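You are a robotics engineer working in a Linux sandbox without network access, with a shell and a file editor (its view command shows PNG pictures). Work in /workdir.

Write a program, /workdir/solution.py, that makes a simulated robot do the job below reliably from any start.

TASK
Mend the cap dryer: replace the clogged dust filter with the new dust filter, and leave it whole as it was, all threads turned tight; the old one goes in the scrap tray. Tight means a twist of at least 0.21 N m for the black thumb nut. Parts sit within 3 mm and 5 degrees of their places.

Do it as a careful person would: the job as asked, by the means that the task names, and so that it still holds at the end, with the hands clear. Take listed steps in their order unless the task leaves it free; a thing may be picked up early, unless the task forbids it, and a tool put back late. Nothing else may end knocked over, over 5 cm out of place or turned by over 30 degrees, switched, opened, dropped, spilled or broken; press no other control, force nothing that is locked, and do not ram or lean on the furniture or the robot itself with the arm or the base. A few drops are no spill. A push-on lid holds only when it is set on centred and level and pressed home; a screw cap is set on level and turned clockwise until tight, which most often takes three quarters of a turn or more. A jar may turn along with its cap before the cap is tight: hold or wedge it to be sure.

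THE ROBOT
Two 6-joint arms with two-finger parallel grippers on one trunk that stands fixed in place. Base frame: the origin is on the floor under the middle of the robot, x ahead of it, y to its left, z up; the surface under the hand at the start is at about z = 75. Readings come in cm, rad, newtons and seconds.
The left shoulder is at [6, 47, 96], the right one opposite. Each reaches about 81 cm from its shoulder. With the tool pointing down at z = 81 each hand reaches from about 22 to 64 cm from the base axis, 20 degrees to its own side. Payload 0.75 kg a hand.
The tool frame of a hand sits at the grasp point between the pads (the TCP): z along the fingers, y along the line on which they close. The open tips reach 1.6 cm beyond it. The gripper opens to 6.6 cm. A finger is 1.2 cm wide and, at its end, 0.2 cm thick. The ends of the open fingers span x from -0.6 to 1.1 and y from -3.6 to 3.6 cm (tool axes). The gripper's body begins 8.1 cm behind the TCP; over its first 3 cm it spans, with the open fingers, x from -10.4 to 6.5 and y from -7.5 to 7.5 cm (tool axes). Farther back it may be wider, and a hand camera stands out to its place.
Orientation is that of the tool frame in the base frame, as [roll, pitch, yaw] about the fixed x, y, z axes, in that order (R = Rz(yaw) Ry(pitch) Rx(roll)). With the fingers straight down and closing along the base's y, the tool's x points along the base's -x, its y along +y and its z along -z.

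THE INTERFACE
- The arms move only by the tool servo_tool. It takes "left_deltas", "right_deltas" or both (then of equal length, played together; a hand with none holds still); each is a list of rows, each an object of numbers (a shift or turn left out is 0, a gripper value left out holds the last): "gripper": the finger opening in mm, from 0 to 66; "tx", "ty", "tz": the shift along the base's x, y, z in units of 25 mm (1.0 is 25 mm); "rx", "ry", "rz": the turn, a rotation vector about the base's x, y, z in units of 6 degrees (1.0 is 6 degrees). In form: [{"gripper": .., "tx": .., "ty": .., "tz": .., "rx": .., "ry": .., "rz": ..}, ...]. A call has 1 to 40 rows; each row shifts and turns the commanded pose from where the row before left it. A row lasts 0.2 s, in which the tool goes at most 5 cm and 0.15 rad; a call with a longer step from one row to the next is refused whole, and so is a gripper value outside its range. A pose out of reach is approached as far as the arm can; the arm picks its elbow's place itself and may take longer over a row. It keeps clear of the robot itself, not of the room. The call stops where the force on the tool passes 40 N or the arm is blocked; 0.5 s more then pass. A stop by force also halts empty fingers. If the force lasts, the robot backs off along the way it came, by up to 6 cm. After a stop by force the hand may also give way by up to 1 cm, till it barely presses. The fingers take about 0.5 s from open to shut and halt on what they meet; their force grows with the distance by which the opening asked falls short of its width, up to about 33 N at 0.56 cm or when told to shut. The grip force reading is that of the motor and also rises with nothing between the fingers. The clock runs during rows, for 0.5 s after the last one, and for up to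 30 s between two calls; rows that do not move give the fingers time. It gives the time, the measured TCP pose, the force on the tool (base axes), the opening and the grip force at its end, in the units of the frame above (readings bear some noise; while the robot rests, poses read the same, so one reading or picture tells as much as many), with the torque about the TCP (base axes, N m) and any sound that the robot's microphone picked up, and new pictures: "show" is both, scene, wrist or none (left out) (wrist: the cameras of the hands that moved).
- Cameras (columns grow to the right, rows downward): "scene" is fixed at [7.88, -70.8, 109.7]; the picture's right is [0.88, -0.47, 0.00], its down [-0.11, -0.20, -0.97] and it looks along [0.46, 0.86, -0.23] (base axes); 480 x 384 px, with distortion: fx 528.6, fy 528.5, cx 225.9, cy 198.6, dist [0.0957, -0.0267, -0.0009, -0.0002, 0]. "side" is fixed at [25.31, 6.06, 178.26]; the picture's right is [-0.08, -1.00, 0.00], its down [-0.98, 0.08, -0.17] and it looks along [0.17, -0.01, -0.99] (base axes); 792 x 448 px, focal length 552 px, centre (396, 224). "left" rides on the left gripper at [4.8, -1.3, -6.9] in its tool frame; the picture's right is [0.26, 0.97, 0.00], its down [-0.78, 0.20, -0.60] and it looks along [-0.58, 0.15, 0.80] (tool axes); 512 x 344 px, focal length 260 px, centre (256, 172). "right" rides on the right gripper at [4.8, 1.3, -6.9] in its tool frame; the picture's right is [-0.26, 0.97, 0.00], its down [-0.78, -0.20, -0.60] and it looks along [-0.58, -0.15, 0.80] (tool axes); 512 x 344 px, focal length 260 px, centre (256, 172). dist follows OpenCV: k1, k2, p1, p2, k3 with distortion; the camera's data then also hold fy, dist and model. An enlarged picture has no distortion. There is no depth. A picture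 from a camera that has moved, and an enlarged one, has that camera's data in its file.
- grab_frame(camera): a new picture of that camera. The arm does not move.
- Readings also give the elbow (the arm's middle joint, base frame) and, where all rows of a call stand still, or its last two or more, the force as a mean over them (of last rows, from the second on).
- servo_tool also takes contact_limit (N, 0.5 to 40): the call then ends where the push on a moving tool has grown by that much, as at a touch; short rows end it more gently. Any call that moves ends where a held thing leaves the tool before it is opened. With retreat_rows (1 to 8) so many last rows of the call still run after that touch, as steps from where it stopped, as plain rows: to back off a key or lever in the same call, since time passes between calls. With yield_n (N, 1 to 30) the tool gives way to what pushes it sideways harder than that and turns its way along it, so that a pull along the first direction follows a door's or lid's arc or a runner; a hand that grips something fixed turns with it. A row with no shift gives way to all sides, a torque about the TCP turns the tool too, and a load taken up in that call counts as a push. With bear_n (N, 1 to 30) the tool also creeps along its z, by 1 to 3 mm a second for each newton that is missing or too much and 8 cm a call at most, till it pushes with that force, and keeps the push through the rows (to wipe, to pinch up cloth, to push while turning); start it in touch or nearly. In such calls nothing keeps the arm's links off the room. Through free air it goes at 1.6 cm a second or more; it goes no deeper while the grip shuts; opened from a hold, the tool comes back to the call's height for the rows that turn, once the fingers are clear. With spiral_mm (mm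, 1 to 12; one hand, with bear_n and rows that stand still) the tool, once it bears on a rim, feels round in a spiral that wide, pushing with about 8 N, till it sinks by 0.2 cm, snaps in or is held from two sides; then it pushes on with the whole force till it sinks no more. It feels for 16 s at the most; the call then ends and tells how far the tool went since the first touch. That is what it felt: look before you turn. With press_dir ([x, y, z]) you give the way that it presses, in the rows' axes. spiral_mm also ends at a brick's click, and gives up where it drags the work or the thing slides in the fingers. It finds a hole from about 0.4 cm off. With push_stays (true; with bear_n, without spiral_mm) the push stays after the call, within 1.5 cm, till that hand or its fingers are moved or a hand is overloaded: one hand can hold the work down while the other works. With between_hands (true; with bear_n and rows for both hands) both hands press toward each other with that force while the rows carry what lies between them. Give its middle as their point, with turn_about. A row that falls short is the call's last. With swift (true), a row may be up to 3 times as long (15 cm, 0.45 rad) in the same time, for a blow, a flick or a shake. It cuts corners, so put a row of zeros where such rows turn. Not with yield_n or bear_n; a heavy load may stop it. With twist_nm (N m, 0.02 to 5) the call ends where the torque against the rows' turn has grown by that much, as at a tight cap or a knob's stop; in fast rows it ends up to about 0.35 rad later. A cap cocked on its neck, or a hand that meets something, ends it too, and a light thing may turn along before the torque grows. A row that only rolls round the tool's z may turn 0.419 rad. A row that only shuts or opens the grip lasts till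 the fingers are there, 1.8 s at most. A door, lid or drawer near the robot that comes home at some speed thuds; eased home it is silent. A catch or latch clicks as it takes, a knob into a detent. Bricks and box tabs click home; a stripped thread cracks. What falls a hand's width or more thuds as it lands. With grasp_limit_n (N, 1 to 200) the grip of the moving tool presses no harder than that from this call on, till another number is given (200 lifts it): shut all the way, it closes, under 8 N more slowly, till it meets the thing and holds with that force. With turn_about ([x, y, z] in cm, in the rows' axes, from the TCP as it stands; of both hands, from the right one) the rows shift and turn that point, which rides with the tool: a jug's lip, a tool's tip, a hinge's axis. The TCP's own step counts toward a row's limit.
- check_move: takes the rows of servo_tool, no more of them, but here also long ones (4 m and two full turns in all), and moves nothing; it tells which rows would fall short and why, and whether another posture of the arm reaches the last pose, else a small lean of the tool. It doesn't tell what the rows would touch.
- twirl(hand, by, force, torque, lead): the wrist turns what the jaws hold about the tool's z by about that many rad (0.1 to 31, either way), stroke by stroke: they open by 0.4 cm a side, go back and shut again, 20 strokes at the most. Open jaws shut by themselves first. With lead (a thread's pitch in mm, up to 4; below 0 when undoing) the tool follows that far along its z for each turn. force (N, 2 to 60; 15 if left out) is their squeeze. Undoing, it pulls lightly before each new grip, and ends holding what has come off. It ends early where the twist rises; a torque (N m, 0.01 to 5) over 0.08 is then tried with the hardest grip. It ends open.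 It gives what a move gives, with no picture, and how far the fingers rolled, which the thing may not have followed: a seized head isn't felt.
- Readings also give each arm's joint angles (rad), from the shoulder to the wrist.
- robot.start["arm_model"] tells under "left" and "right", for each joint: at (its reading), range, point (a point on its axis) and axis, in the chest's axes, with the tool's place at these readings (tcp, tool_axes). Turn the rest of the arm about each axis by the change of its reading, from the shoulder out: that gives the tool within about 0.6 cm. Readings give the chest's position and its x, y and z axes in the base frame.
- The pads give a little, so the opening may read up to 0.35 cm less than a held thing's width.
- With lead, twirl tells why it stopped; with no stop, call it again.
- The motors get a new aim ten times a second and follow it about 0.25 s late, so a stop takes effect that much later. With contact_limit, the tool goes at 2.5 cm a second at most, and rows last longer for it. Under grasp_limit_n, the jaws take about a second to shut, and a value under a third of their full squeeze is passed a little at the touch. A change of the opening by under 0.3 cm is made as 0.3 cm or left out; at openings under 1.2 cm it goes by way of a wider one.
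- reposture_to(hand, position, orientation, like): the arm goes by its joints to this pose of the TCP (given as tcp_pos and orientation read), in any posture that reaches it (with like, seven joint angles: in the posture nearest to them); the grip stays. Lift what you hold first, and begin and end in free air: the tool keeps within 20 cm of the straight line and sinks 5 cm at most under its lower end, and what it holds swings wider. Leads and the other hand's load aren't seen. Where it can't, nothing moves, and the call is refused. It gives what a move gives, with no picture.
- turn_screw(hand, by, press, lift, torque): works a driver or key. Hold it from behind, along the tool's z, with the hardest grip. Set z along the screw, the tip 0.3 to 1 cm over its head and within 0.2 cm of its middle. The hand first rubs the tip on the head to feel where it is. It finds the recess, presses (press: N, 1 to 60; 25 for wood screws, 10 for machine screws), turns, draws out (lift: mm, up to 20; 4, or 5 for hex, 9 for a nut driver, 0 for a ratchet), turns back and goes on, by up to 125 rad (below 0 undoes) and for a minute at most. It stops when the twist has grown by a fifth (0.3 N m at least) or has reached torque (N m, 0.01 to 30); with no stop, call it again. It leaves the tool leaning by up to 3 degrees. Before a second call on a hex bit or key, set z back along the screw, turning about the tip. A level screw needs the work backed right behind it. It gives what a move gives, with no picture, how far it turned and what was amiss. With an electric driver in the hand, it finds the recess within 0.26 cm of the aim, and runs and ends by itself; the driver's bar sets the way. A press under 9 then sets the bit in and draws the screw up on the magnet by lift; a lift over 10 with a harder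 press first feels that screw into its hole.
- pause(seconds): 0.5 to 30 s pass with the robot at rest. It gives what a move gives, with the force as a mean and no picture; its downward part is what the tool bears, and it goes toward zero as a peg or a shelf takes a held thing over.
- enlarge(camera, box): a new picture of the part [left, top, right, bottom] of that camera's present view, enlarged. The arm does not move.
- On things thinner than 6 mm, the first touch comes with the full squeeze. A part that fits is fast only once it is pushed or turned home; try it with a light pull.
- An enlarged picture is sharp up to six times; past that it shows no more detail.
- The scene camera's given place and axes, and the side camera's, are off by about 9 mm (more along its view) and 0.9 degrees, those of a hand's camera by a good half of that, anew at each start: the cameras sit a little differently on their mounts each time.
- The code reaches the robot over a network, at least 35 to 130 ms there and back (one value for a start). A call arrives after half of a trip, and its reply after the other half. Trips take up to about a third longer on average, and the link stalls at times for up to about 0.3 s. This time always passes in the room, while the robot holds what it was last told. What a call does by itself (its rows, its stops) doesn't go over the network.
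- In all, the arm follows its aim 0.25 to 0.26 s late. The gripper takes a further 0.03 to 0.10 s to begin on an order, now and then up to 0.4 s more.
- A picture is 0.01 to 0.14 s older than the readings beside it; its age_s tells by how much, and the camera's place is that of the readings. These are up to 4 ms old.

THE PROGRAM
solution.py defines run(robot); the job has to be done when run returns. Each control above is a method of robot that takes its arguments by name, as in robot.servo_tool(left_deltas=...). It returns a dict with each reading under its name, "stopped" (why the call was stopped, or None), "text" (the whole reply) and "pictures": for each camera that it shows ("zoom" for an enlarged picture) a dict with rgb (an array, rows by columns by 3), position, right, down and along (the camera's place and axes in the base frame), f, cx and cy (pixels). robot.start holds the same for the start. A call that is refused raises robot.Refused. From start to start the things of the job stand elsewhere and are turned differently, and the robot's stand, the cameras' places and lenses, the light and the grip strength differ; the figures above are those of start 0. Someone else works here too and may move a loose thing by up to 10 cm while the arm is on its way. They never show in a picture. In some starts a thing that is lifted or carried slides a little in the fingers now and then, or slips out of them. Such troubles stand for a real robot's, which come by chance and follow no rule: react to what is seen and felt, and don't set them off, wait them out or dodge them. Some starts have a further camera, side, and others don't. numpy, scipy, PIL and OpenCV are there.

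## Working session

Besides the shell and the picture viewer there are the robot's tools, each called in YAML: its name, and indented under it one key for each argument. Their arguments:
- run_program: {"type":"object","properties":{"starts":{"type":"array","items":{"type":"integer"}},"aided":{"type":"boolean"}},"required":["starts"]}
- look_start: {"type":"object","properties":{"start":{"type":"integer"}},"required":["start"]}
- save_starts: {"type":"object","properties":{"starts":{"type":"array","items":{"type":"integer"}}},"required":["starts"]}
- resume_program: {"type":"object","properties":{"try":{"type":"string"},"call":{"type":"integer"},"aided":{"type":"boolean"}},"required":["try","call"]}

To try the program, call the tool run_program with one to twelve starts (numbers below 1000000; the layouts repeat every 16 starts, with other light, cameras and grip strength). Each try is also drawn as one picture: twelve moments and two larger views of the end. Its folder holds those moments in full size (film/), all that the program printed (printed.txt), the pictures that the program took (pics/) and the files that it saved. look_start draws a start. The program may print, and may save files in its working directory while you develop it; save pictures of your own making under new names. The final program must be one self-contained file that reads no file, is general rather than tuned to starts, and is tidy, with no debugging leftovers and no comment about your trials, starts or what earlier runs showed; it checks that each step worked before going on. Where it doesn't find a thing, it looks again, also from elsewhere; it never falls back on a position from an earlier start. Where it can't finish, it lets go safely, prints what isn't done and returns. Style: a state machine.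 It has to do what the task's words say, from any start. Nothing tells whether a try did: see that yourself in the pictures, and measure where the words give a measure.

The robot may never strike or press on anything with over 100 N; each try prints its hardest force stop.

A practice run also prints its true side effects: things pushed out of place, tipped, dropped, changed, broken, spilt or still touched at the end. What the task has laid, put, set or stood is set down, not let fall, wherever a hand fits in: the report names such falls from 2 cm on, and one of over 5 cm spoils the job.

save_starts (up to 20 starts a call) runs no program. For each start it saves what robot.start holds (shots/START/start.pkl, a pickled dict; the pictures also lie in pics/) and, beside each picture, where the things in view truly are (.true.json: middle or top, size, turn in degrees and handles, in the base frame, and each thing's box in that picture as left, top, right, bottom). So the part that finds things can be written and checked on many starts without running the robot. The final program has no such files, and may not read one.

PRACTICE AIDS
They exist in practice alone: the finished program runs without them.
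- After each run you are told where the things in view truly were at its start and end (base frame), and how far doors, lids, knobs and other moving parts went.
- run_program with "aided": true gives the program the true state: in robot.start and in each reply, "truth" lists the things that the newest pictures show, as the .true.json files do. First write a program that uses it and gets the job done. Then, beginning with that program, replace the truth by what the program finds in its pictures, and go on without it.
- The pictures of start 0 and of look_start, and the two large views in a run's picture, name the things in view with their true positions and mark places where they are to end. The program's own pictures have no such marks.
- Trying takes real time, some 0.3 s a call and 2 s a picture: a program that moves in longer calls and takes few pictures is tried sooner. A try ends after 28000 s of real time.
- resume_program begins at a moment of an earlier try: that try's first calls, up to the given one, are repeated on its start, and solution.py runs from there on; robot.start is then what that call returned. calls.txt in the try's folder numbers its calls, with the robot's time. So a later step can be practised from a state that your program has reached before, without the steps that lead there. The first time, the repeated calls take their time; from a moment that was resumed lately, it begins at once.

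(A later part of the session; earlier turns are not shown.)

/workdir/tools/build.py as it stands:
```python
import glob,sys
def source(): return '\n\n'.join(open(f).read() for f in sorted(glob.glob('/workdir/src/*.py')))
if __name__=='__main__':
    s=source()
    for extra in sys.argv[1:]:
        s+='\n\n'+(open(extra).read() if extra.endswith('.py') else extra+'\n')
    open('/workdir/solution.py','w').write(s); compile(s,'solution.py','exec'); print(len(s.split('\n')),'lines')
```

run_program:
  starts: [252,253,254,255,256,257,258,259,260,261,262,263]

```text
start 252: the program ran to its end; ended at 2048 s after 1244 calls; force stops 1, the hardest at 42 N; side effects: none; picture: runs/054_start252/film.png
truly, at the start (base frame, cm): dryer base middle [36.1, 13.5, 81.5], turned -128.0 degrees; dust filter middle [33.2, 35.3, 77.0], turned -88.0 degrees; air hood middle [36.1, 13.5, 88.0], turned -128.0 degrees; dome cage middle [36.1, 13.5, 93.1], turned -128.0 degrees; black thumb nut middle [41.1, 20.0, 82.5], turned -128.0 degrees; black thumb nut middle [31.1, 7.0, 82.5], turned -128.0 degrees; dryer scrap top [46.5, -12.5, 76.2], turned -90.0 degrees; scrap tray middle [46.5, -12.5, 77.0], turned -90.0 degrees; cap dryer board middle [36.5, 12.0, 75.4], turned -90.0 degrees; cap brush middle [45.9, -32.8, 76.6], turned -62.0 degrees; cap dryer leaflet middle [71.6, 13.1, 88.3], turned -92.0 degrees
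truly, at the end (base frame, cm): dryer base middle [36.1, 13.7, 81.5], turned -124.0 degrees; dust filter middle [36.1, 13.7, 82.5], turned -32.0 degrees; air hood middle [36.2, 13.6, 88.0], turned -124.0 degrees; dome cage middle [36.2, 13.7, 93.1], turned -124.0 degrees; black thumb nut middle [40.6, 20.5, 82.5], turned -131.0 degrees; black thumb nut middle [31.6, 6.8, 82.5], turned 138.0 degrees; clogged dust filter middle [47.1, -12.9, 77.4], turned -179.0 degrees; dryer scrap top [46.9, -12.8, 76.2], turned -90.0 degrees; lint roller roll middle [47.2, -50.7, 77.6], turned to 0.0 degrees (shut 0.0, open 360.0); cap brush middle [45.9, -32.8, 76.6], turned -62.0 degrees; box lid middle [51.3, 60.8, 85.0], turned -88.0 degrees; lint roller middle [46.5, -55.8, 77.6], turned 82.0 degrees; baseball cap middle [54.4, 60.5, 82.4], its own corners [[41.5, 68.4, 78.8], [41.5, 54.1, 77.7], [62.3, 53.0, 81.0], [62.0, 66.6, 83.2]], 71% lying open; baseball cap middle [52.2, 61.4, 79.9], its own corners [[37.3, 68.0, 76.5], [38.3, 53.0, 76.3], [59.3, 53.8, 76.5], [65.0, 70.7, 81.2]], 68% lying open; baseball cap middle [51.9, 61.4, 79.6], its own corners [[38.3, 68.6, 75.6], [38.9, 53.2, 75.6], [59.7, 55.3, 76.4], [59.8, 68.9, 76.6]], 70% lying open; storage box middle [51.3, 60.8, 80.0], turned -88.0 degrees
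truly, parts that move: lint roller roll turns from 0 (shut) to 360 (open) degrees: 0 at the start, 0 to 0 on the way, 0 at the end
The new dust filter is in, the dryer is whole with both nuts tight, and the old filter is in the tray.

start 253: the program ran to its end; ended at 1886 s after 1025 calls; force stops 0; side effects: none; picture: runs/054_start253/film.png
truly, at the start (base frame, cm): dryer base middle [42.2, 27.9, 81.5], turned -61.0 degrees; dust filter middle [27.1, 30.6, 77.0], turned -89.0 degrees; air hood middle [42.2, 27.9, 88.0], turned -61.0 degrees; dome cage middle [42.2, 27.9, 93.1], turned -61.0 degrees; black thumb nut middle [38.2, 35.0, 82.5], turned -61.0 degrees; black thumb nut middle [46.2, 20.7, 82.5], turned -61.0 degrees; dryer scrap top [45.0, -6.3, 76.2], turned -20.0 degrees; cap dryer board middle [37.4, 10.7, 75.4], turned -89.0 degrees; scrap tray middle [45.0, -6.3, 77.0], turned -20.0 degrees; box lid middle [51.3, 60.8, 85.0], turned -88.0 degrees; baseball cap middle [54.4, 60.4, 82.4], its own corners [[41.5, 68.4, 78.8], [41.5, 54.1, 77.7], [62.3, 53.0, 81.0], [62.0, 66.6, 83.2]], 71% lying open; baseball cap middle [52.2, 61.4, 79.9], its own corners [[37.3, 68.0, 76.5], [38.3, 53.0, 76.3], [59.3, 53.8, 76.5], [65.0, 70.7, 81.2]], 68% lying open; storage box middle [51.3, 60.8, 80.0], turned -88.0 degrees
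truly, at the end (base frame, cm): dryer base middle [41.2, 28.6, 81.5], turned -61.0 degrees; dust filter middle [41.2, 28.5, 82.5], turned 26.0 degrees; air hood middle [41.1, 28.5, 88.0], turned -61.0 degrees; dome cage middle [41.1, 28.5, 93.1], turned -61.0 degrees; black thumb nut middle [37.2, 35.8, 82.5], turned -145.0 degrees; black thumb nut middle [45.1, 21.4, 82.5], turned -56.0 degrees; clogged dust filter middle [45.2, -6.4, 77.4], turned 162.0 degrees; dryer scrap top [44.9, -6.7, 76.2], turned -20.0 degrees; box lid middle [51.3, 60.8, 85.0], turned -88.0 degrees; lint roller roll middle [47.2, -50.7, 77.6], turned to 0.0 degrees (shut 0.0, open 360.0); cap brush middle [45.9, -32.8, 76.6], turned -62.0 degrees; lint roller middle [46.5, -55.8, 77.6], turned 82.0 degrees; baseball cap middle [54.4, 60.4, 82.4], its own corners [[41.5, 68.4, 78.8], [41.5, 54.1, 77.7], [62.3, 53.0, 81.0], [62.0, 66.6, 83.2]], 71% lying open; baseball cap middle [52.2, 61.4, 79.9], its own corners [[37.3, 68.0, 76.5], [38.3, 53.0, 76.3], [59.3, 53.8, 76.5], [65.0, 70.7, 81.2]], 68% lying open; storage box middle [51.3, 60.8, 80.0], turned -88.0 degrees
truly, parts that move: lint roller roll turns from 0 (shut) to 360 (open) degrees: 0 at the start, 0 to 0 on the way, 0 at the end
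The new dust filter is in, the dryer is whole with both nuts tight, and the old filter is in the tray.

start 254: the program ran to its end; ended at 2032 s after 1171 calls; force stops 0; side effects: none; picture: runs/054_start254/film.png
truly, at the start (base frame, cm): dryer base middle [29.0, 3.3, 81.5], turned -86.0 degrees; dust filter middle [33.0, 20.8, 77.0], turned -94.0 degrees; air hood middle [29.0, 3.3, 88.0], turned -86.0 degrees; dome cage middle [29.0, 3.3, 93.1], turned -86.0 degrees; black thumb nut middle [28.4, 11.5, 82.5], turned -86.0 degrees; black thumb nut middle [29.6, -4.8, 82.5], turned -86.0 degrees; dryer scrap top [40.6, -16.9, 76.2], turned 161.0 degrees; scrap tray middle [40.6, -16.9, 77.0], turned 161.0 degrees; cap dryer board middle [36.0, 0.2, 75.4], turned -90.0 degrees; cap dryer leaflet middle [68.0, -1.8, 88.3], turned -96.0 degrees; cap brush middle [45.9, -42.8, 76.6], turned -62.0 degrees; box lid middle [51.3, 50.8, 85.0], turned -88.0 degrees
truly, at the end (base frame, cm): dryer base middle [30.2, 3.2, 81.5], turned -85.0 degrees; dust filter middle [30.1, 3.3, 82.5], turned 0.0 degrees; air hood middle [30.2, 3.1, 88.0], turned -86.0 degrees; dome cage middle [30.1, 3.2, 93.1], turned -85.0 degrees; black thumb nut middle [29.5, 11.4, 82.5], turned -135.0 degrees; black thumb nut middle [30.8, -4.9, 82.5], turned -48.0 degrees; clogged dust filter middle [40.8, -16.7, 77.4], turned 158.0 degrees; dryer scrap top [41.0, -16.6, 76.2], turned 161.0 degrees; box lid middle [51.3, 50.8, 85.0], turned -88.0 degrees; baseball cap middle [54.4, 50.5, 82.4], its own corners [[41.5, 58.4, 78.8], [41.5, 44.1, 77.7], [62.3, 43.0, 81.0], [62.0, 56.6, 83.2]], 71% lying open; cap brush middle [45.9, -42.8, 76.6], turned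 -62.0 degrees; baseball cap middle [52.2, 51.4, 79.9], its own corners [[37.3, 58.0, 76.5], [38.3, 43.0, 76.3], [59.3, 43.8, 76.5], [65.0, 60.7, 81.2]], 68% lying open; baseball cap middle [51.9, 51.4, 79.6], its own corners [[38.3, 58.6, 75.6], [38.9, 43.2, 75.6], [59.7, 45.3, 76.4], [59.8, 58.9, 76.6]], 70% lying open; storage box middle [51.3, 50.8, 80.0], turned -88.0 degrees; lint roller roll middle [47.2, -60.7, 77.6], turned to 0.0 degrees (shut 0.0, open 360.0); scrap tray middle [41.0, -16.6, 77.0], turned 161.0 degrees
truly, parts that move: lint roller roll turns from 0 (shut) to 360 (open) degrees: 0 at the start, 0 to 0 on the way, 0 at the end
The new dust filter is in, the dryer is whole with both nuts tight, and the old filter is in the tray.

start 255: the program ran to its end; ended at 2071 s after 1165 calls; force stops 0; side effects: none; picture: runs/054_start255/film.png
truly, at the start (base frame, cm): dryer base middle [31.3, 5.1, 81.5], turned -101.0 degrees; dust filter middle [34.8, 32.2, 77.0], turned 87.0 degrees; air hood middle [31.3, 5.1, 88.0], turned -101.0 degrees; dome cage middle [31.3, 5.1, 93.1], turned -101.0 degrees; black thumb nut middle [32.9, 13.1, 82.5], turned -101.0 degrees; black thumb nut middle [29.7, -3.0, 82.5], turned -101.0 degrees; dryer scrap top [47.8, -17.4, 76.2], turned -91.0 degrees; cap dryer board middle [38.2, 7.3, 75.4], turned -91.0 degrees; scrap tray middle [47.8, -17.4, 77.0], turned -91.0 degrees
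truly, at the end (base frame, cm): dryer base middle [31.5, 4.8, 81.5], turned -97.0 degrees; dust filter middle [31.4, 4.8, 82.5], turned 169.0 degrees; air hood middle [31.4, 4.7, 88.0], turned -97.0 degrees; dome cage middle [31.3, 4.7, 93.1], turned -97.0 degrees; black thumb nut middle [32.5, 12.9, 82.5], turned -165.0 degrees; black thumb nut middle [30.4, -3.4, 82.5], turned 151.0 degrees; clogged dust filter middle [47.5, -16.9, 77.4], turned -105.0 degrees; dryer scrap top [47.8, -17.6, 76.2], turned -91.0 degrees; box lid middle [51.3, 55.8, 85.0], turned -88.0 degrees; cap brush middle [45.9, -37.8, 76.6], turned -62.0 degrees; baseball cap middle [54.4, 55.4, 82.4], its own corners [[41.5, 63.4, 78.8], [41.5, 49.1, 77.7], [62.3, 48.0, 81.0], [62.0, 61.6, 83.2]], 71% lying open; lint roller roll middle [47.2, -55.7, 77.6], turned to 0.0 degrees (shut 0.0, open 360.0); baseball cap middle [52.2, 56.4, 79.9], its own corners [[37.3, 63.0, 76.5], [38.3, 48.0, 76.3], [59.3, 48.8, 76.5], [65.0, 65.7, 81.2]], 68% lying open; baseball cap middle [51.9, 56.4, 79.6], its own corners [[38.3, 63.6, 75.6], [38.9, 48.2, 75.6], [59.7, 50.3, 76.4], [59.8, 63.9, 76.6]], 70% lying open; storage box middle [51.3, 55.8, 80.0], turned -88.0 degrees; lint roller middle [46.5, -60.8, 77.6], turned 82.0 degrees
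truly, parts that move: lint roller roll turns from 0 (shut) to 360 (open) degrees: 0 at the start, 0 to 0 on the way, 0 at the end
The new dust filter is in, the dryer is whole with both nuts tight, and the old filter is in the tray.

start 256: the program ran to its end; ended at 2867 s after 1905 calls; force stops 0; side effects: none; picture: runs/054_start256/film.png
truly, at the start (base frame, cm): dryer base middle [44.8, 5.8, 81.5], turned -51.0 degrees; dust filter middle [35.2, 32.6, 77.0], turned 12.0 degrees; air hood middle [44.8, 5.8, 88.0], turned -51.0 degrees; dome cage middle [44.8, 5.8, 93.1], turned -51.0 degrees; black thumb nut middle [39.6, 12.2, 82.5], turned -51.0 degrees; black thumb nut middle [50.0, -0.5, 82.5], turned -51.0 degrees; dryer scrap top [55.1, -19.8, 76.2], turned -90.0 degrees; cap dryer board middle [45.0, 4.7, 75.4], turned -90.0 degrees; scrap tray middle [55.1, -19.8, 77.0], turned -90.0 degrees; cap brush middle [55.9, -37.8, 76.6], turned -62.0 degrees
truly, at the end (base frame, cm): dryer base middle [44.8, 5.6, 81.5], turned -60.0 degrees; dust filter middle [44.8, 5.6, 82.5], turned 132.0 degrees; air hood middle [44.8, 5.6, 88.0], turned -59.0 degrees; dome cage middle [44.8, 5.6, 93.1], turned -59.0 degrees; black thumb nut middle [40.6, 12.7, 82.5], turned 22.0 degrees; black thumb nut middle [48.9, -1.5, 82.5], turned -10.0 degrees; clogged dust filter middle [55.1, -18.2, 77.4], turned -164.0 degrees; dryer scrap top [55.2, -18.0, 76.2], turned -87.0 degrees; box lid middle [61.3, 55.8, 85.0], turned -88.0 degrees
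The new dust filter is in, the dryer is whole with both nuts tight, and the old filter is in the tray.

start 257: the program ran to its end; ended at 2118 s after 1143 calls; force stops 0; side effects: none; picture: runs/054_start257/film.png
truly, at the start (base frame, cm): dryer base middle [45.5, 12.4, 81.5], turned -84.0 degrees; dust filter middle [31.6, 27.0, 77.0], turned -139.0 degrees; air hood middle [45.5, 12.4, 88.0], turned -84.0 degrees; dome cage middle [45.5, 12.4, 93.1], turned -84.0 degrees; black thumb nut middle [44.7, 20.6, 82.5], turned -84.0 degrees; black thumb nut middle [46.3, 4.2, 82.5], turned -84.0 degrees; dryer scrap top [50.3, -24.3, 76.2], turned -90.0 degrees; cap dryer board middle [40.1, 0.1, 75.4], turned -90.0 degrees; box lid middle [56.3, 50.8, 85.0], turned -88.0 degrees; baseball cap middle [59.4, 50.4, 82.4], its own corners [[46.5, 58.4, 78.8], [46.5, 44.1, 77.7], [67.3, 43.0, 81.0], [67.0, 56.6, 83.2]], 71% lying open; baseball cap middle [57.2, 51.4, 79.9], its own corners [[42.3, 58.0, 76.5], [43.3, 43.0, 76.3], [64.3, 43.8, 76.5], [70.0, 60.7, 81.2]], 68% lying open; storage box middle [56.3, 50.8, 80.0], turned -88.0 degrees; scrap tray middle [50.3, -24.3, 77.0], turned -90.0 degrees; cap dryer leaflet middle [73.0, -7.7, 88.3], turned -85.0 degrees
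truly, at the end (base frame, cm): dryer base middle [44.8, 13.3, 81.5], turned -88.0 degrees; dust filter middle [44.8, 13.3, 82.5], turned -48.0 degrees; air hood middle [44.8, 13.2, 88.0], turned -88.0 degrees; dome cage middle [44.8, 13.2, 93.1], turned -88.0 degrees; black thumb nut middle [44.5, 21.5, 82.5], turned -66.0 degrees; black thumb nut middle [45.0, 5.1, 82.5], turned 102.0 degrees; clogged dust filter middle [50.8, -23.8, 77.4], turned -132.0 degrees; dryer scrap top [50.8, -24.2, 76.2], turned -90.0 degrees; box lid middle [56.3, 50.8, 85.0], turned -88.0 degrees; baseball cap middle [59.4, 50.4, 82.4], its own corners [[46.5, 58.4, 78.8], [46.5, 44.1, 77.7], [67.3, 43.0, 81.0], [67.0, 56.6, 83.2]], 71% lying open; cap brush middle [50.9, -42.8, 76.6], turned -62.0 degrees; baseball cap middle [57.2, 51.4, 79.9], its own corners [[42.3, 58.0, 76.5], [43.3, 43.0, 76.3], [64.3, 43.8, 76.5], [70.0, 60.7, 81.2]], 68% lying open; storage box middle [56.3, 50.8, 80.0], turned -88.0 degrees
truly, parts that move: lint roller roll turns from 0 (shut) to 360 (open) degrees: 0 at the start, 0 to 0 on the way, 0 at the end
The new dust filter is in, the dryer is whole with both nuts tight, and the old filter is in the tray.

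start 258: the program ran to its end; ended at 1969 s after 1080 calls; force stops 0; side effects: none; picture: runs/054_start258/film.png
truly, at the start (base frame, cm): dryer base middle [48.3, 7.7, 81.5], turned -88.0 degrees; dust filter middle [34.9, 30.7, 77.0], turned 142.0 degrees; air hood middle [48.3, 7.7, 88.0], turned -88.0 degrees; dome cage middle [48.3, 7.7, 93.1], turned -88.0 degrees; black thumb nut middle [48.0, 15.9, 82.5], turned -88.0 degrees; black thumb nut middle [48.6, -0.5, 82.5], turned -88.0 degrees; dryer scrap top [51.2, -14.7, 76.2], turned -91.0 degrees; scrap tray middle [51.2, -14.7, 77.0], turned -91.0 degrees; cap dryer board middle [41.5, 9.9, 75.4], turned -91.0 degrees; cap brush middle [50.9, -32.8, 76.6], turned -62.0 degrees; cap dryer leaflet middle [73.5, 21.7, 88.3], turned -87.0 degrees
truly, at the end (base frame, cm): dryer base middle [47.8, 6.6, 81.5], turned -93.0 degrees; dust filter middle [47.9, 6.6, 82.5], turned -143.0 degrees; air hood middle [47.9, 6.6, 88.0], turned -92.0 degrees; dome cage middle [48.0, 6.7, 93.1], turned -93.0 degrees; black thumb nut middle [48.2, 14.8, 82.5], turned 82.0 degrees; black thumb nut middle [47.5, -1.5, 82.5], turned -164.0 degrees; clogged dust filter middle [51.6, -14.8, 77.4], turned -177.0 degrees; dryer scrap top [51.6, -14.5, 76.2], turned -91.0 degrees; box lid middle [56.3, 60.8, 85.0], turned -88.0 degrees; lint roller roll middle [52.2, -50.7, 77.6], turned to 0.0 degrees (shut 0.0, open 360.0); cap brush middle [50.9, -32.8, 76.6], turned -62.0 degrees; lint roller middle [51.5, -55.8, 77.6], turned 82.0 degrees; baseball cap middle [59.4, 60.4, 82.4], its own corners [[46.5, 68.4, 78.8], [46.5, 54.1, 77.7], [67.3, 53.0, 81.0], [67.0, 66.6, 83.2]], 71% lying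 open
truly, parts that move: lint roller roll turns from 0 (shut) to 360 (open) degrees: 0 at the start, 0 to 0 on the way, 0 at the end; spray bottle trigger turns from 0 (shut) to 20 (open) degrees: -0 at the start, -0 to -0 on the way, -0 at the end
The new dust filter is in, the dryer is whole with both nuts tight, and the old filter is in the tray.

start 259: the program ran to its end; ended at 2046 s after 1158 calls; force stops 0; side effects: none; picture: runs/054_start259/film.png
truly, at the start (base frame, cm): dryer base middle [36.7, -8.9, 81.5], turned -98.0 degrees; dust filter middle [36.1, 21.9, 77.0], turned 78.0 degrees; air hood middle [36.7, -8.9, 88.0], turned -98.0 degrees; dome cage middle [36.7, -8.9, 93.1], turned -98.0 degrees; black thumb nut middle [37.8, -0.8, 82.5], turned -98.0 degrees; black thumb nut middle [35.5, -17.1, 82.5], turned -98.0 degrees; dryer scrap top [53.5, -27.2, 76.2], turned -89.0 degrees; scrap tray middle [53.5, -27.2, 77.0], turned -89.0 degrees; cap dryer board middle [43.1, -2.9, 75.4], turned -89.0 degrees; cap brush middle [50.9, -47.8, 76.6], turned -62.0 degrees
truly, at the end (base frame, cm): dryer base middle [37.0, -10.5, 81.5], turned -98.0 degrees; dust filter middle [37.1, -10.6, 82.5], turned 157.0 degrees; air hood middle [37.0, -10.6, 88.0], turned -99.0 degrees; dome cage middle [37.0, -10.6, 93.1], turned -98.0 degrees; black thumb nut middle [38.3, -2.4, 82.5], turned -41.0 degrees; black thumb nut middle [35.8, -18.7, 82.5], turned -56.0 degrees; clogged dust filter middle [53.4, -27.1, 77.4], turned 26.0 degrees; dryer scrap top [53.8, -27.1, 76.2], turned -89.0 degrees; box lid middle [56.3, 45.8, 85.0], turned -88.0 degrees; baseball cap middle [59.4, 45.4, 82.4], its own corners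 [[46.5, 53.4, 78.8], [46.5, 39.1, 77.7], [67.3, 38.0, 81.0], [67.0, 51.6, 83.2]], 71% lying open; baseball cap middle [57.2, 46.4, 79.9], its own corners [[42.3, 53.0, 76.5], [43.3, 38.0, 76.3], [64.3, 38.8, 76.5], [70.0, 55.7, 81.2]], 68% lying open; baseball cap middle [56.9, 46.4, 79.6], its own corners [[43.3, 53.6, 75.6], [43.9, 38.2, 75.6], [64.7, 40.3, 76.4], [64.8, 53.8, 76.6]], 70% lying open; cap brush middle [50.9, -47.8, 76.6], turned -62.0 degrees; storage box middle [56.3, 45.8, 80.0], turned -88.0 degrees
truly, parts that move: lint roller roll turns from 0 (shut) to 360 (open) degrees: 0 at the start, 0 to 0 on the way, 0 at the end
The new dust filter is in, the dryer is whole with both nuts tight, and the old filter is in the tray.

start 260: the program ran to its end; ended at 1954 s after 1041 calls; force stops 0; side effects: none; picture: runs/054_start260/film.png
truly, at the start (base frame, cm): dryer base middle [34.0, 10.4, 81.5], turned -103.0 degrees; dust filter middle [29.4, 32.5, 77.0], turned 156.0 degrees; air hood middle [34.0, 10.4, 88.0], turned -103.0 degrees; dome cage middle [34.0, 10.4, 93.1], turned -103.0 degrees; black thumb nut middle [35.9, 18.4, 82.5], turned -103.0 degrees; black thumb nut middle [32.2, 2.4, 82.5], turned -103.0 degrees; dryer scrap top [46.4, -11.9, 76.2], turned -90.0 degrees; scrap tray middle [46.4, -11.9, 77.0], turned -90.0 degrees; cap dryer board middle [36.6, 12.7, 75.4], turned -90.0 degrees; box lid middle [51.3, 60.8, 85.0], turned -88.0 degrees; cap brush middle [45.9, -32.8, 76.6], turned -62.0 degrees; cap dryer leaflet middle [70.8, 7.0, 88.3], turned -91.0 degrees; baseball cap middle [54.4, 60.5, 82.4], its own corners [[41.5, 68.4, 78.8], [41.5, 54.1, 77.7], [62.3, 53.0, 81.0],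 [62.0, 66.6, 83.2]], 71% lying open; baseball cap middle [52.2, 61.4, 79.9], its own corners [[37.3, 68.0, 76.5], [38.3, 53.0, 76.3], [59.3, 53.8, 76.5], [65.0, 70.7, 81.2]], 68% lying open; storage box middle [51.3, 60.8, 80.0], turned -88.0 degrees
truly, at the end (base frame, cm): dryer base middle [33.5, 11.6, 81.5], turned -106.0 degrees; dust filter middle [33.6, 11.7, 82.5], turned -128.0 degrees; air hood middle [33.6, 11.5, 88.0], turned -106.0 degrees; dome cage middle [33.5, 11.5, 93.1], turned -105.0 degrees; black thumb nut middle [35.8, 19.5, 82.5], turned -123.0 degrees; black thumb nut middle [31.3, 3.7, 82.5], turned 140.0 degrees; clogged dust filter middle [46.5, -11.2, 77.4], turned 163.0 degrees; dryer scrap top [46.4, -11.7, 76.2], turned -91.0 degrees; lint roller roll middle [47.2, -50.7, 77.6], turned to 0.0 degrees (shut 0.0, open 360.0); box lid middle [51.3, 60.8, 85.0], turned -88.0 degrees; cap brush middle [45.9, -32.8, 76.6], turned -62.0 degrees; lint roller middle [46.5, -55.8, 77.6], turned 82.0 degrees; baseball cap middle [54.4, 60.5, 82.4], its own corners [[41.5, 68.4, 78.8], [41.5, 54.1, 77.7], [62.3, 53.0, 81.0], [62.0, 66.6, 83.2]], 71% lying open; baseball cap middle [52.2, 61.4, 79.9], its own corners [[37.3, 68.0, 76.5], [38.3, 53.0, 76.3], [59.3, 53.8, 76.5], [65.0, 70.7, 81.2]], 68% lying open; storage box middle [51.3, 60.8, 80.0], turned -88.0 degrees
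truly, parts that move: lint roller roll turns from 0 (shut) to 360 (open) degrees: 0 at the start, 0 to 0 on the way, 0 at the end
The new dust filter is in, the dryer is whole with both nuts tight, and the old filter is in the tray.

start 261: the program ran to its end; ended at 1990 s after 1161 calls; force stops 0; side effects: none; picture: runs/054_start261/film.png
truly, at the start (base frame, cm): dryer base middle [39.2, 5.8, 81.5], turned -134.0 degrees; dust filter middle [36.9, 36.1, 77.0], turned -165.0 degrees; air hood middle [39.2, 5.8, 88.0], turned -134.0 degrees; dome cage middle [39.2, 5.8, 93.1], turned -134.0 degrees; black thumb nut middle [45.0, 11.6, 82.5], turned -134.0 degrees; black thumb nut middle [33.5, -0.1, 82.5], turned -134.0 degrees; dryer scrap top [49.7, -13.3, 76.2], turned -90.0 degrees; cap dryer board middle [39.8, 11.2, 75.4], turned -90.0 degrees; scrap tray middle [49.7, -13.3, 77.0], turned -90.0 degrees
truly, at the end (base frame, cm): dryer base middle [39.0, 6.3, 81.5], turned -129.0 degrees; dust filter middle [39.0, 6.4, 82.5], turned -114.0 degrees; air hood middle [39.0, 6.2, 88.0], turned -129.0 degrees; dome cage middle [38.9, 6.3, 93.1], turned -129.0 degrees; black thumb nut middle [44.2, 12.6, 82.5], turned 132.0 degrees; black thumb nut middle [33.8, 0.0, 82.5], turned -135.0 degrees; clogged dust filter middle [50.3, -14.2, 77.4], turned 134.0 degrees; dryer scrap top [50.5, -13.9, 76.2], turned -91.0 degrees; lint roller roll middle [52.2, -50.7, 77.6], turned to 0.0 degrees (shut 0.0, open 360.0); cap brush middle [50.9, -32.8, 76.6], turned -62.0 degrees; box lid middle [56.3, 60.8, 85.0], turned -88.0 degrees; lint roller middle [51.5, -55.8, 77.6], turned 82.0 degrees; baseball cap middle [59.4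, 60.5, 82.4], its own corners [[46.5, 68.4, 78.8], [46.5, 54.1, 77.7], [67.3, 53.0, 81.0], [67.0, 66.6, 83.2]], 71% lying open
truly, parts that move: lint roller roll turns from 0 (shut) to 360 (open) degrees: 0 at the start, 0 to 0 on the way, 0 at the end
The new dust filter is in, the dryer is whole with both nuts tight, and the old filter is in the tray.

start 262: the program ran to its end; ended at 2556 s after 1659 calls; force stops 0; side effects: none; picture: runs/054_start262/film.png
truly, at the start (base frame, cm): dryer base middle [49.4, 9.4, 81.5], turned -95.0 degrees; dust filter middle [42.6, 28.6, 77.0], turned 171.0 degrees; air hood middle [49.4, 9.4, 88.0], turned -95.0 degrees; dome cage middle [49.4, 9.4, 93.1], turned -95.0 degrees; black thumb nut middle [50.0, 17.5, 82.5], turned -95.0 degrees; black thumb nut middle [48.7, 1.2, 82.5], turned -95.0 degrees; dryer scrap top [50.9, -20.0, 76.2], turned -91.0 degrees; scrap tray middle [50.9, -20.0, 77.0], turned -91.0 degrees; cap dryer board middle [41.4, 4.7, 75.4], turned -91.0 degrees; box lid middle [56.3, 50.8, 85.0], turned -88.0 degrees; baseball cap middle [59.4, 50.5, 82.4], its own corners [[46.5, 58.4, 78.8], [46.5, 44.1, 77.7], [67.3, 43.0, 81.0], [67.0, 56.6, 83.2]], 71% lying open; baseball cap middle [57.2, 51.4, 79.9], its own corners [[42.3, 58.0, 76.5], [43.3, 43.0, 76.3], [64.3, 43.8, 76.5], [70.0, 60.7, 81.2]], 68% lying open; storage box middle [56.3, 50.8, 80.0], turned -88.0 degrees
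truly, at the end (base frame, cm): dryer base middle [49.8, 8.3, 81.5], turned -92.0 degrees; dust filter middle [49.8, 8.3, 82.5], turned -101.0 degrees; air hood middle [49.9, 8.2, 88.0], turned -92.0 degrees; dome cage middle [50.0, 8.2, 93.1], turned -93.0 degrees; black thumb nut middle [50.2, 16.5, 82.5], turned -148.0 degrees; black thumb nut middle [49.4, 0.1, 82.5], turned -135.0 degrees; clogged dust filter middle [51.1, -19.5, 77.4], turned 178.0 degrees; dryer scrap top [51.7, -18.9, 76.2], turned -91.0 degrees; box lid middle [56.3, 50.8, 85.0], turned -88.0 degrees; baseball cap middle [59.4, 50.5, 82.4], its own corners [[46.5, 58.4, 78.8], [46.5, 44.1, 77.7], [67.3, 43.0, 81.0], [67.0, 56.6, 83.2]], 71% lying open; cap brush middle [50.9, -42.8, 76.6], turned -62.0 degrees; baseball cap middle [57.2, 51.4, 79.9], its own corners [[42.3, 58.0, 76.5], [43.3, 43.0, 76.3], [64.3, 43.8, 76.5], [70.0, 60.7, 81.2]], 68% lying open; storage box middle [56.3, 50.8, 80.0], turned -88.0 degrees
truly, parts that move: lint roller roll turns from 0 (shut) to 360 (open) degrees: 0 at the start, 0 to 0 on the way, 0 at the end
The new dust filter is in, the dryer is whole with both nuts tight, and the old filter is in the tray.

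start 263: the program ran to its end; ended at 2009 s after 1133 calls; force stops 0; side effects: none; picture: runs/054_start263/film.png
truly, at the start (base frame, cm): dryer base middle [36.8, 8.6, 81.5], turned -94.0 degrees; dust filter middle [35.6, 27.6, 77.0], turned -3.0 degrees; air hood middle [36.8, 8.6, 88.0], turned -94.0 degrees; dome cage middle [36.8, 8.6, 93.1], turned -94.0 degrees; black thumb nut middle [37.4, 16.8, 82.5], turned -94.0 degrees; black thumb nut middle [36.2, 0.4, 82.5], turned -94.0 degrees; dryer scrap top [53.6, -20.1, 76.2], turned -90.0 degrees; cap dryer board middle [43.5, 4.4, 75.4], turned -90.0 degrees; scrap tray middle [53.6, -20.1, 77.0], turned -90.0 degrees
truly, at the end (base frame, cm): dryer base middle [36.3, 9.0, 81.5], turned -100.0 degrees; dust filter middle [36.3, 9.1, 82.5], turned 77.0 degrees; air hood middle [36.4, 9.0, 88.0], turned -100.0 degrees; dome cage middle [36.4, 9.1, 93.1], turned -100.0 degrees; black thumb nut middle [37.7, 17.1, 82.5], turned 168.0 degrees; black thumb nut middle [34.9, 1.0, 82.5], turned 107.0 degrees; clogged dust filter middle [53.4, -20.5, 77.4], turned 165.0 degrees; dryer scrap top [53.8, -20.3, 76.2], turned -90.0 degrees; box lid middle [56.3, 50.8, 85.0], turned -88.0 degrees; cap brush middle [50.9, -42.8, 76.6], turned -62.0 degrees; baseball cap middle [59.4, 50.4, 82.4], its own corners [[46.5, 58.4, 78.8], [46.5, 44.1, 77.7], [67.3, 43.0, 81.0], [67.0, 56.6, 83.2]], 71% lying open; baseball cap middle [57.2, 51.4, 79.9], its own corners [[42.3, 58.0, 76.5], [43.3, 43.0, 76.3], [64.3, 43.8, 76.5], [70.0, 60.7, 81.2]], 68% lying open; storage box middle [56.3, 50.8, 80.0], turned -88.0 degrees
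truly, parts that move: lint roller roll turns from 0 (shut) to 360 (open) degrees: 0 at the start, 0 to 0 on the way, 0 at the end
The new dust filter is in, the dryer is whole with both nuts tight, and the old filter is in the tray.
```

```bash
cd /workdir; cmp solution.py v/solution_054_pure.py && echo same; ls -d runs/054_*; grep -v "servo_tool$\|grab_frame$" runs/054_start252/calls.txt | head -20; cat runs/054_start252/printed.txt; ls runs/054_start252 | head; ls runs/054_start252/film
```

```text
same
runs/054_start252
runs/054_start253
runs/054_start254
runs/054_start255
runs/054_start256
runs/054_start257
runs/054_start258
runs/054_start259
runs/054_start260
runs/054_start261
runs/054_start262
runs/054_start263
The new dust filter is in, the dryer is whole with both nuts tight, and the old filter is in the tray.
calls.txt
film
film.png
pics
printed.txt
solution.py
00_0s.png
01_63s.png
02_105s.png
03_191s.png
04_327s.png
05_516s.png
06_710s.png
07_972s.png
08_1197s.png
09_1483s.png
10_1731s.png
11_2048s.png
```

View /workdir/runs/054_start252/film.png

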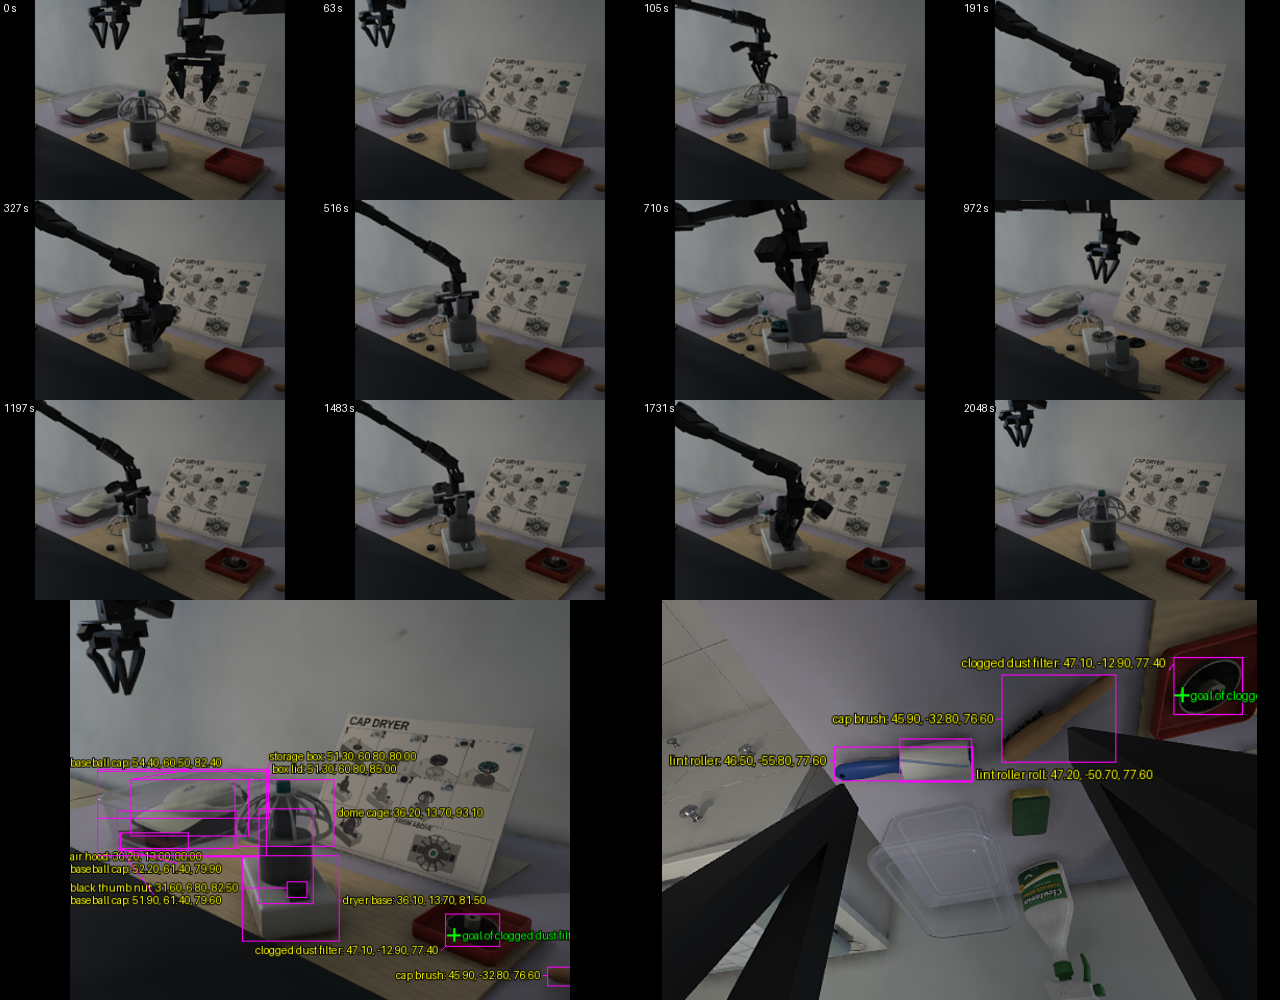

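```bash
cd /workdir; python3 tools/build.py dev/harness.py "STOP=lambda j: j.troubles>12"; df -h /workdir | tail -1
```

```text
2419 lines
/dev/vda        252G   43G   39G  53% /
```

run_program:
  starts: [252,256,262]

```text
start 252: the program ran to its end; ended at 1911 s after 1121 calls; force stops 1, the hardest at 40 N; side effects: none; picture: runs/055_start252/film.png
truly, at the start (base frame, cm): dryer base middle [36.1, 13.5, 81.5], turned -128.0 degrees; dust filter middle [33.2, 35.3, 77.0], turned -88.0 degrees; air hood middle [36.1, 13.5, 88.0], turned -128.0 degrees; dome cage middle [36.1, 13.5, 93.1], turned -128.0 degrees; black thumb nut middle [41.1, 20.0, 82.5], turned -128.0 degrees; black thumb nut middle [31.1, 7.0, 82.5], turned -128.0 degrees; dryer scrap top [46.5, -12.5, 76.2], turned -90.0 degrees; scrap tray middle [46.5, -12.5, 77.0], turned -90.0 degrees; cap dryer board middle [36.5, 12.0, 75.4], turned -90.0 degrees; cap brush middle [45.9, -32.8, 76.6], turned -62.0 degrees; cap dryer leaflet middle [71.6, 13.1, 88.3], turned -92.0 degrees
truly, at the end (base frame, cm): dryer base middle [35.9, 14.3, 81.5], turned -124.0 degrees; dust filter middle [36.0, 14.4, 82.5], turned -34.0 degrees; air hood middle [36.0, 14.3, 88.0], turned -124.0 degrees; dome cage middle [36.0, 14.4, 93.1], turned -124.0 degrees; black thumb nut middle [40.5, 21.1, 82.5], turned -120.0 degrees; black thumb nut middle [31.3, 7.5, 82.5], turned 48.0 degrees; clogged dust filter middle [46.9, -11.8, 77.4], turned -177.0 degrees; dryer scrap top [46.8, -12.2, 76.2], turned -90.0 degrees; lint roller roll middle [47.2, -50.7, 77.6], turned to 0.0 degrees (shut 0.0, open 360.0); cap brush middle [45.9, -32.8, 76.6], turned -62.0 degrees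; box lid middle [51.3, 60.8, 85.0], turned -88.0 degrees; lint roller middle [46.5, -55.8, 77.6], turned 82.0 degrees; baseball cap middle [54.4, 60.5, 82.4], its own corners [[41.5, 68.4, 78.8], [41.5, 54.1, 77.7], [62.3, 53.0, 81.0], [62.0, 66.6, 83.2]], 71% lying open; baseball cap middle [52.2, 61.4, 79.9], its own corners [[37.3, 68.0, 76.5], [38.3, 53.0, 76.3], [59.3, 53.8, 76.5], [65.0, 70.7, 81.2]], 68% lying open; baseball cap middle [51.9, 61.4, 79.6], its own corners [[38.3, 68.6, 75.6], [38.9, 53.2, 75.6], [59.7, 55.3, 76.4], [59.8, 68.9, 76.6]], 70% lying open; storage box middle [51.3, 60.8, 80.0], turned -88.0 degrees
truly, parts that move: lint roller roll turns from 0 (shut) to 360 (open) degrees: 0 at the start, 0 to 0 on the way, 0 at the end
    wrench () 0.09804689841371081
    wrench () 0.06383622855380883
    wrench () 0.20191511314672375
    wrench () 0.4372280614824031
    wrench () 0.27133807408147237
    wrench () 0.3305179722090067
880 t=1468 real=1127 RECOVER first thumb nut !!!!!! stopped in row 3 (left hand): the force on the tool passed its limit at 40 N (the readings are from after the stop); the commanded pose is now the m
895 t=1488 real=1143 RECOVER first thumb nut !!!!!! something is under the left hand
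    wrench () 0.154957713589098
    wrench () 0.3627523188010867
    wrench () 0.3843267608176185
1120 t=1904 real=1460 FINISH  
The new dust filter is in, the dryer is whole with both nuts tight, and the old filter is in the tray.

start 256: the program ran to its end; ended at 2639 s after 1695 calls; force stops 0; side effects: none; picture: runs/055_start256/film.png
truly, at the start (base frame, cm): dryer base middle [44.8, 5.8, 81.5], turned -51.0 degrees; dust filter middle [35.2, 32.6, 77.0], turned 12.0 degrees; air hood middle [44.8, 5.8, 88.0], turned -51.0 degrees; dome cage middle [44.8, 5.8, 93.1], turned -51.0 degrees; black thumb nut middle [39.6, 12.2, 82.5], turned -51.0 degrees; black thumb nut middle [50.0, -0.5, 82.5], turned -51.0 degrees; dryer scrap top [55.1, -19.8, 76.2], turned -90.0 degrees; cap dryer board middle [45.0, 4.7, 75.4], turned -90.0 degrees; scrap tray middle [55.1, -19.8, 77.0], turned -90.0 degrees; cap brush middle [55.9, -37.8, 76.6], turned -62.0 degrees
truly, at the end (base frame, cm): dryer base middle [44.5, 4.5, 81.5], turned -56.0 degrees; dust filter middle [44.5, 4.5, 82.5], turned 137.0 degrees; air hood middle [44.5, 4.6, 88.0], turned -55.0 degrees; dome cage middle [44.5, 4.6, 93.1], turned -55.0 degrees; black thumb nut middle [39.9, 11.3, 82.5], turned -17.0 degrees; black thumb nut middle [49.2, -2.3, 82.5], turned -51.0 degrees; clogged dust filter middle [54.8, -17.7, 77.4], turned -148.0 degrees; dryer scrap top [55.3, -17.5, 76.2], turned -89.0 degrees; box lid middle [61.3, 55.8, 85.0], turned -88.0 degrees
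    wrench () 0.23329309428030717
    wrench () 0.2221679277704264
    wrench () 0.47046232950474925
    wrench () 0.4013451241764133
    wrench () 0.11597622467317531
    wrench () 0.0626462393905062
    wrench () 0.23203859155795656
    wrench () 0.3624928959961725
    wrench () 0.487692214723639
1694 t=2632 real=2206 FINISH  
The new dust filter is in, the dryer is whole with both nuts tight, and the old filter is in the tray.

start 262: the program ran to its end; ended at 2267 s after 1440 calls; force stops 0; side effects: none; picture: runs/055_start262/film.png
truly, at the start (base frame, cm): dryer base middle [49.4, 9.4, 81.5], turned -95.0 degrees; dust filter middle [42.6, 28.6, 77.0], turned 171.0 degrees; air hood middle [49.4, 9.4, 88.0], turned -95.0 degrees; dome cage middle [49.4, 9.4, 93.1], turned -95.0 degrees; black thumb nut middle [50.0, 17.5, 82.5], turned -95.0 degrees; black thumb nut middle [48.7, 1.2, 82.5], turned -95.0 degrees; dryer scrap top [50.9, -20.0, 76.2], turned -91.0 degrees; scrap tray middle [50.9, -20.0, 77.0], turned -91.0 degrees; cap dryer board middle [41.4, 4.7, 75.4], turned -91.0 degrees; box lid middle [56.3, 50.8, 85.0], turned -88.0 degrees; baseball cap middle [59.4, 50.5, 82.4], its own corners [[46.5, 58.4, 78.8], [46.5, 44.1, 77.7], [67.3, 43.0, 81.0], [67.0, 56.6, 83.2]], 71% lying open; baseball cap middle [57.2, 51.4, 79.9], its own corners [[42.3, 58.0, 76.5], [43.3, 43.0, 76.3], [64.3, 43.8, 76.5], [70.0, 60.7, 81.2]], 68% lying open; storage box middle [56.3, 50.8, 80.0], turned -88.0 degrees
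truly, at the end (base frame, cm): dryer base middle [48.6, 8.4, 81.5], turned -96.0 degrees; dust filter middle [48.6, 8.4, 82.5], turned -105.0 degrees; air hood middle [48.7, 8.3, 88.0], turned -96.0 degrees; dome cage middle [48.7, 8.4, 93.1], turned -97.0 degrees; black thumb nut middle [49.5, 16.5, 82.5], turned 89.0 degrees; black thumb nut middle [47.7, 0.2, 82.5], turned -35.0 degrees; clogged dust filter middle [51.4, -19.4, 77.4], turned 152.0 degrees; dryer scrap top [51.6, -19.5, 76.2], turned -91.0 degrees; box lid middle [56.3, 50.8, 85.0], turned -88.0 degrees; baseball cap middle [59.4, 50.5, 82.4], its own corners [[46.5, 58.4, 78.8], [46.5, 44.1, 77.7], [67.3, 43.0, 81.0], [67.0, 56.6, 83.2]], 71% lying open; cap brush middle [50.9, -42.8, 76.6], turned -62.0 degrees; baseball cap middle [57.2, 51.4, 79.9], its own corners [[42.3, 58.0, 76.5], [43.3, 43.0, 76.3], [64.3, 43.8, 76.5], [70.0, 60.7, 81.2]], 68% lying open; storage box middle [56.3, 50.8, 80.0], turned -88.0 degrees
truly, parts that move: lint roller roll turns from 0 (shut) to 360 (open) degrees: 0 at the start, 0 to 0 on the way, 0 at the end
    wrench () 0.027129002854051905
    wrench () 0.07085699160207141
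    wrench () 0.2845278585880696
    wrench () 0.3742609685167899
    wrench () 0.11892253011555484
    wrench () 0.07892671953072797
    wrench () 0.08919808526842464
    wrench () 0.06875535290554169
    wrench () 0.1842905504457819
    wrench () 0.33766960129629886
    wrench () 0.29899552618833036
1370 t=2144 real=1707 RECOVER dome cage !!!!!! the dryer isn't where it was
1439 t=2259 real=1785 FINISH  
The new dust filter is in, the dryer is whole with both nuts tight, and the old filter is in the tray.
```

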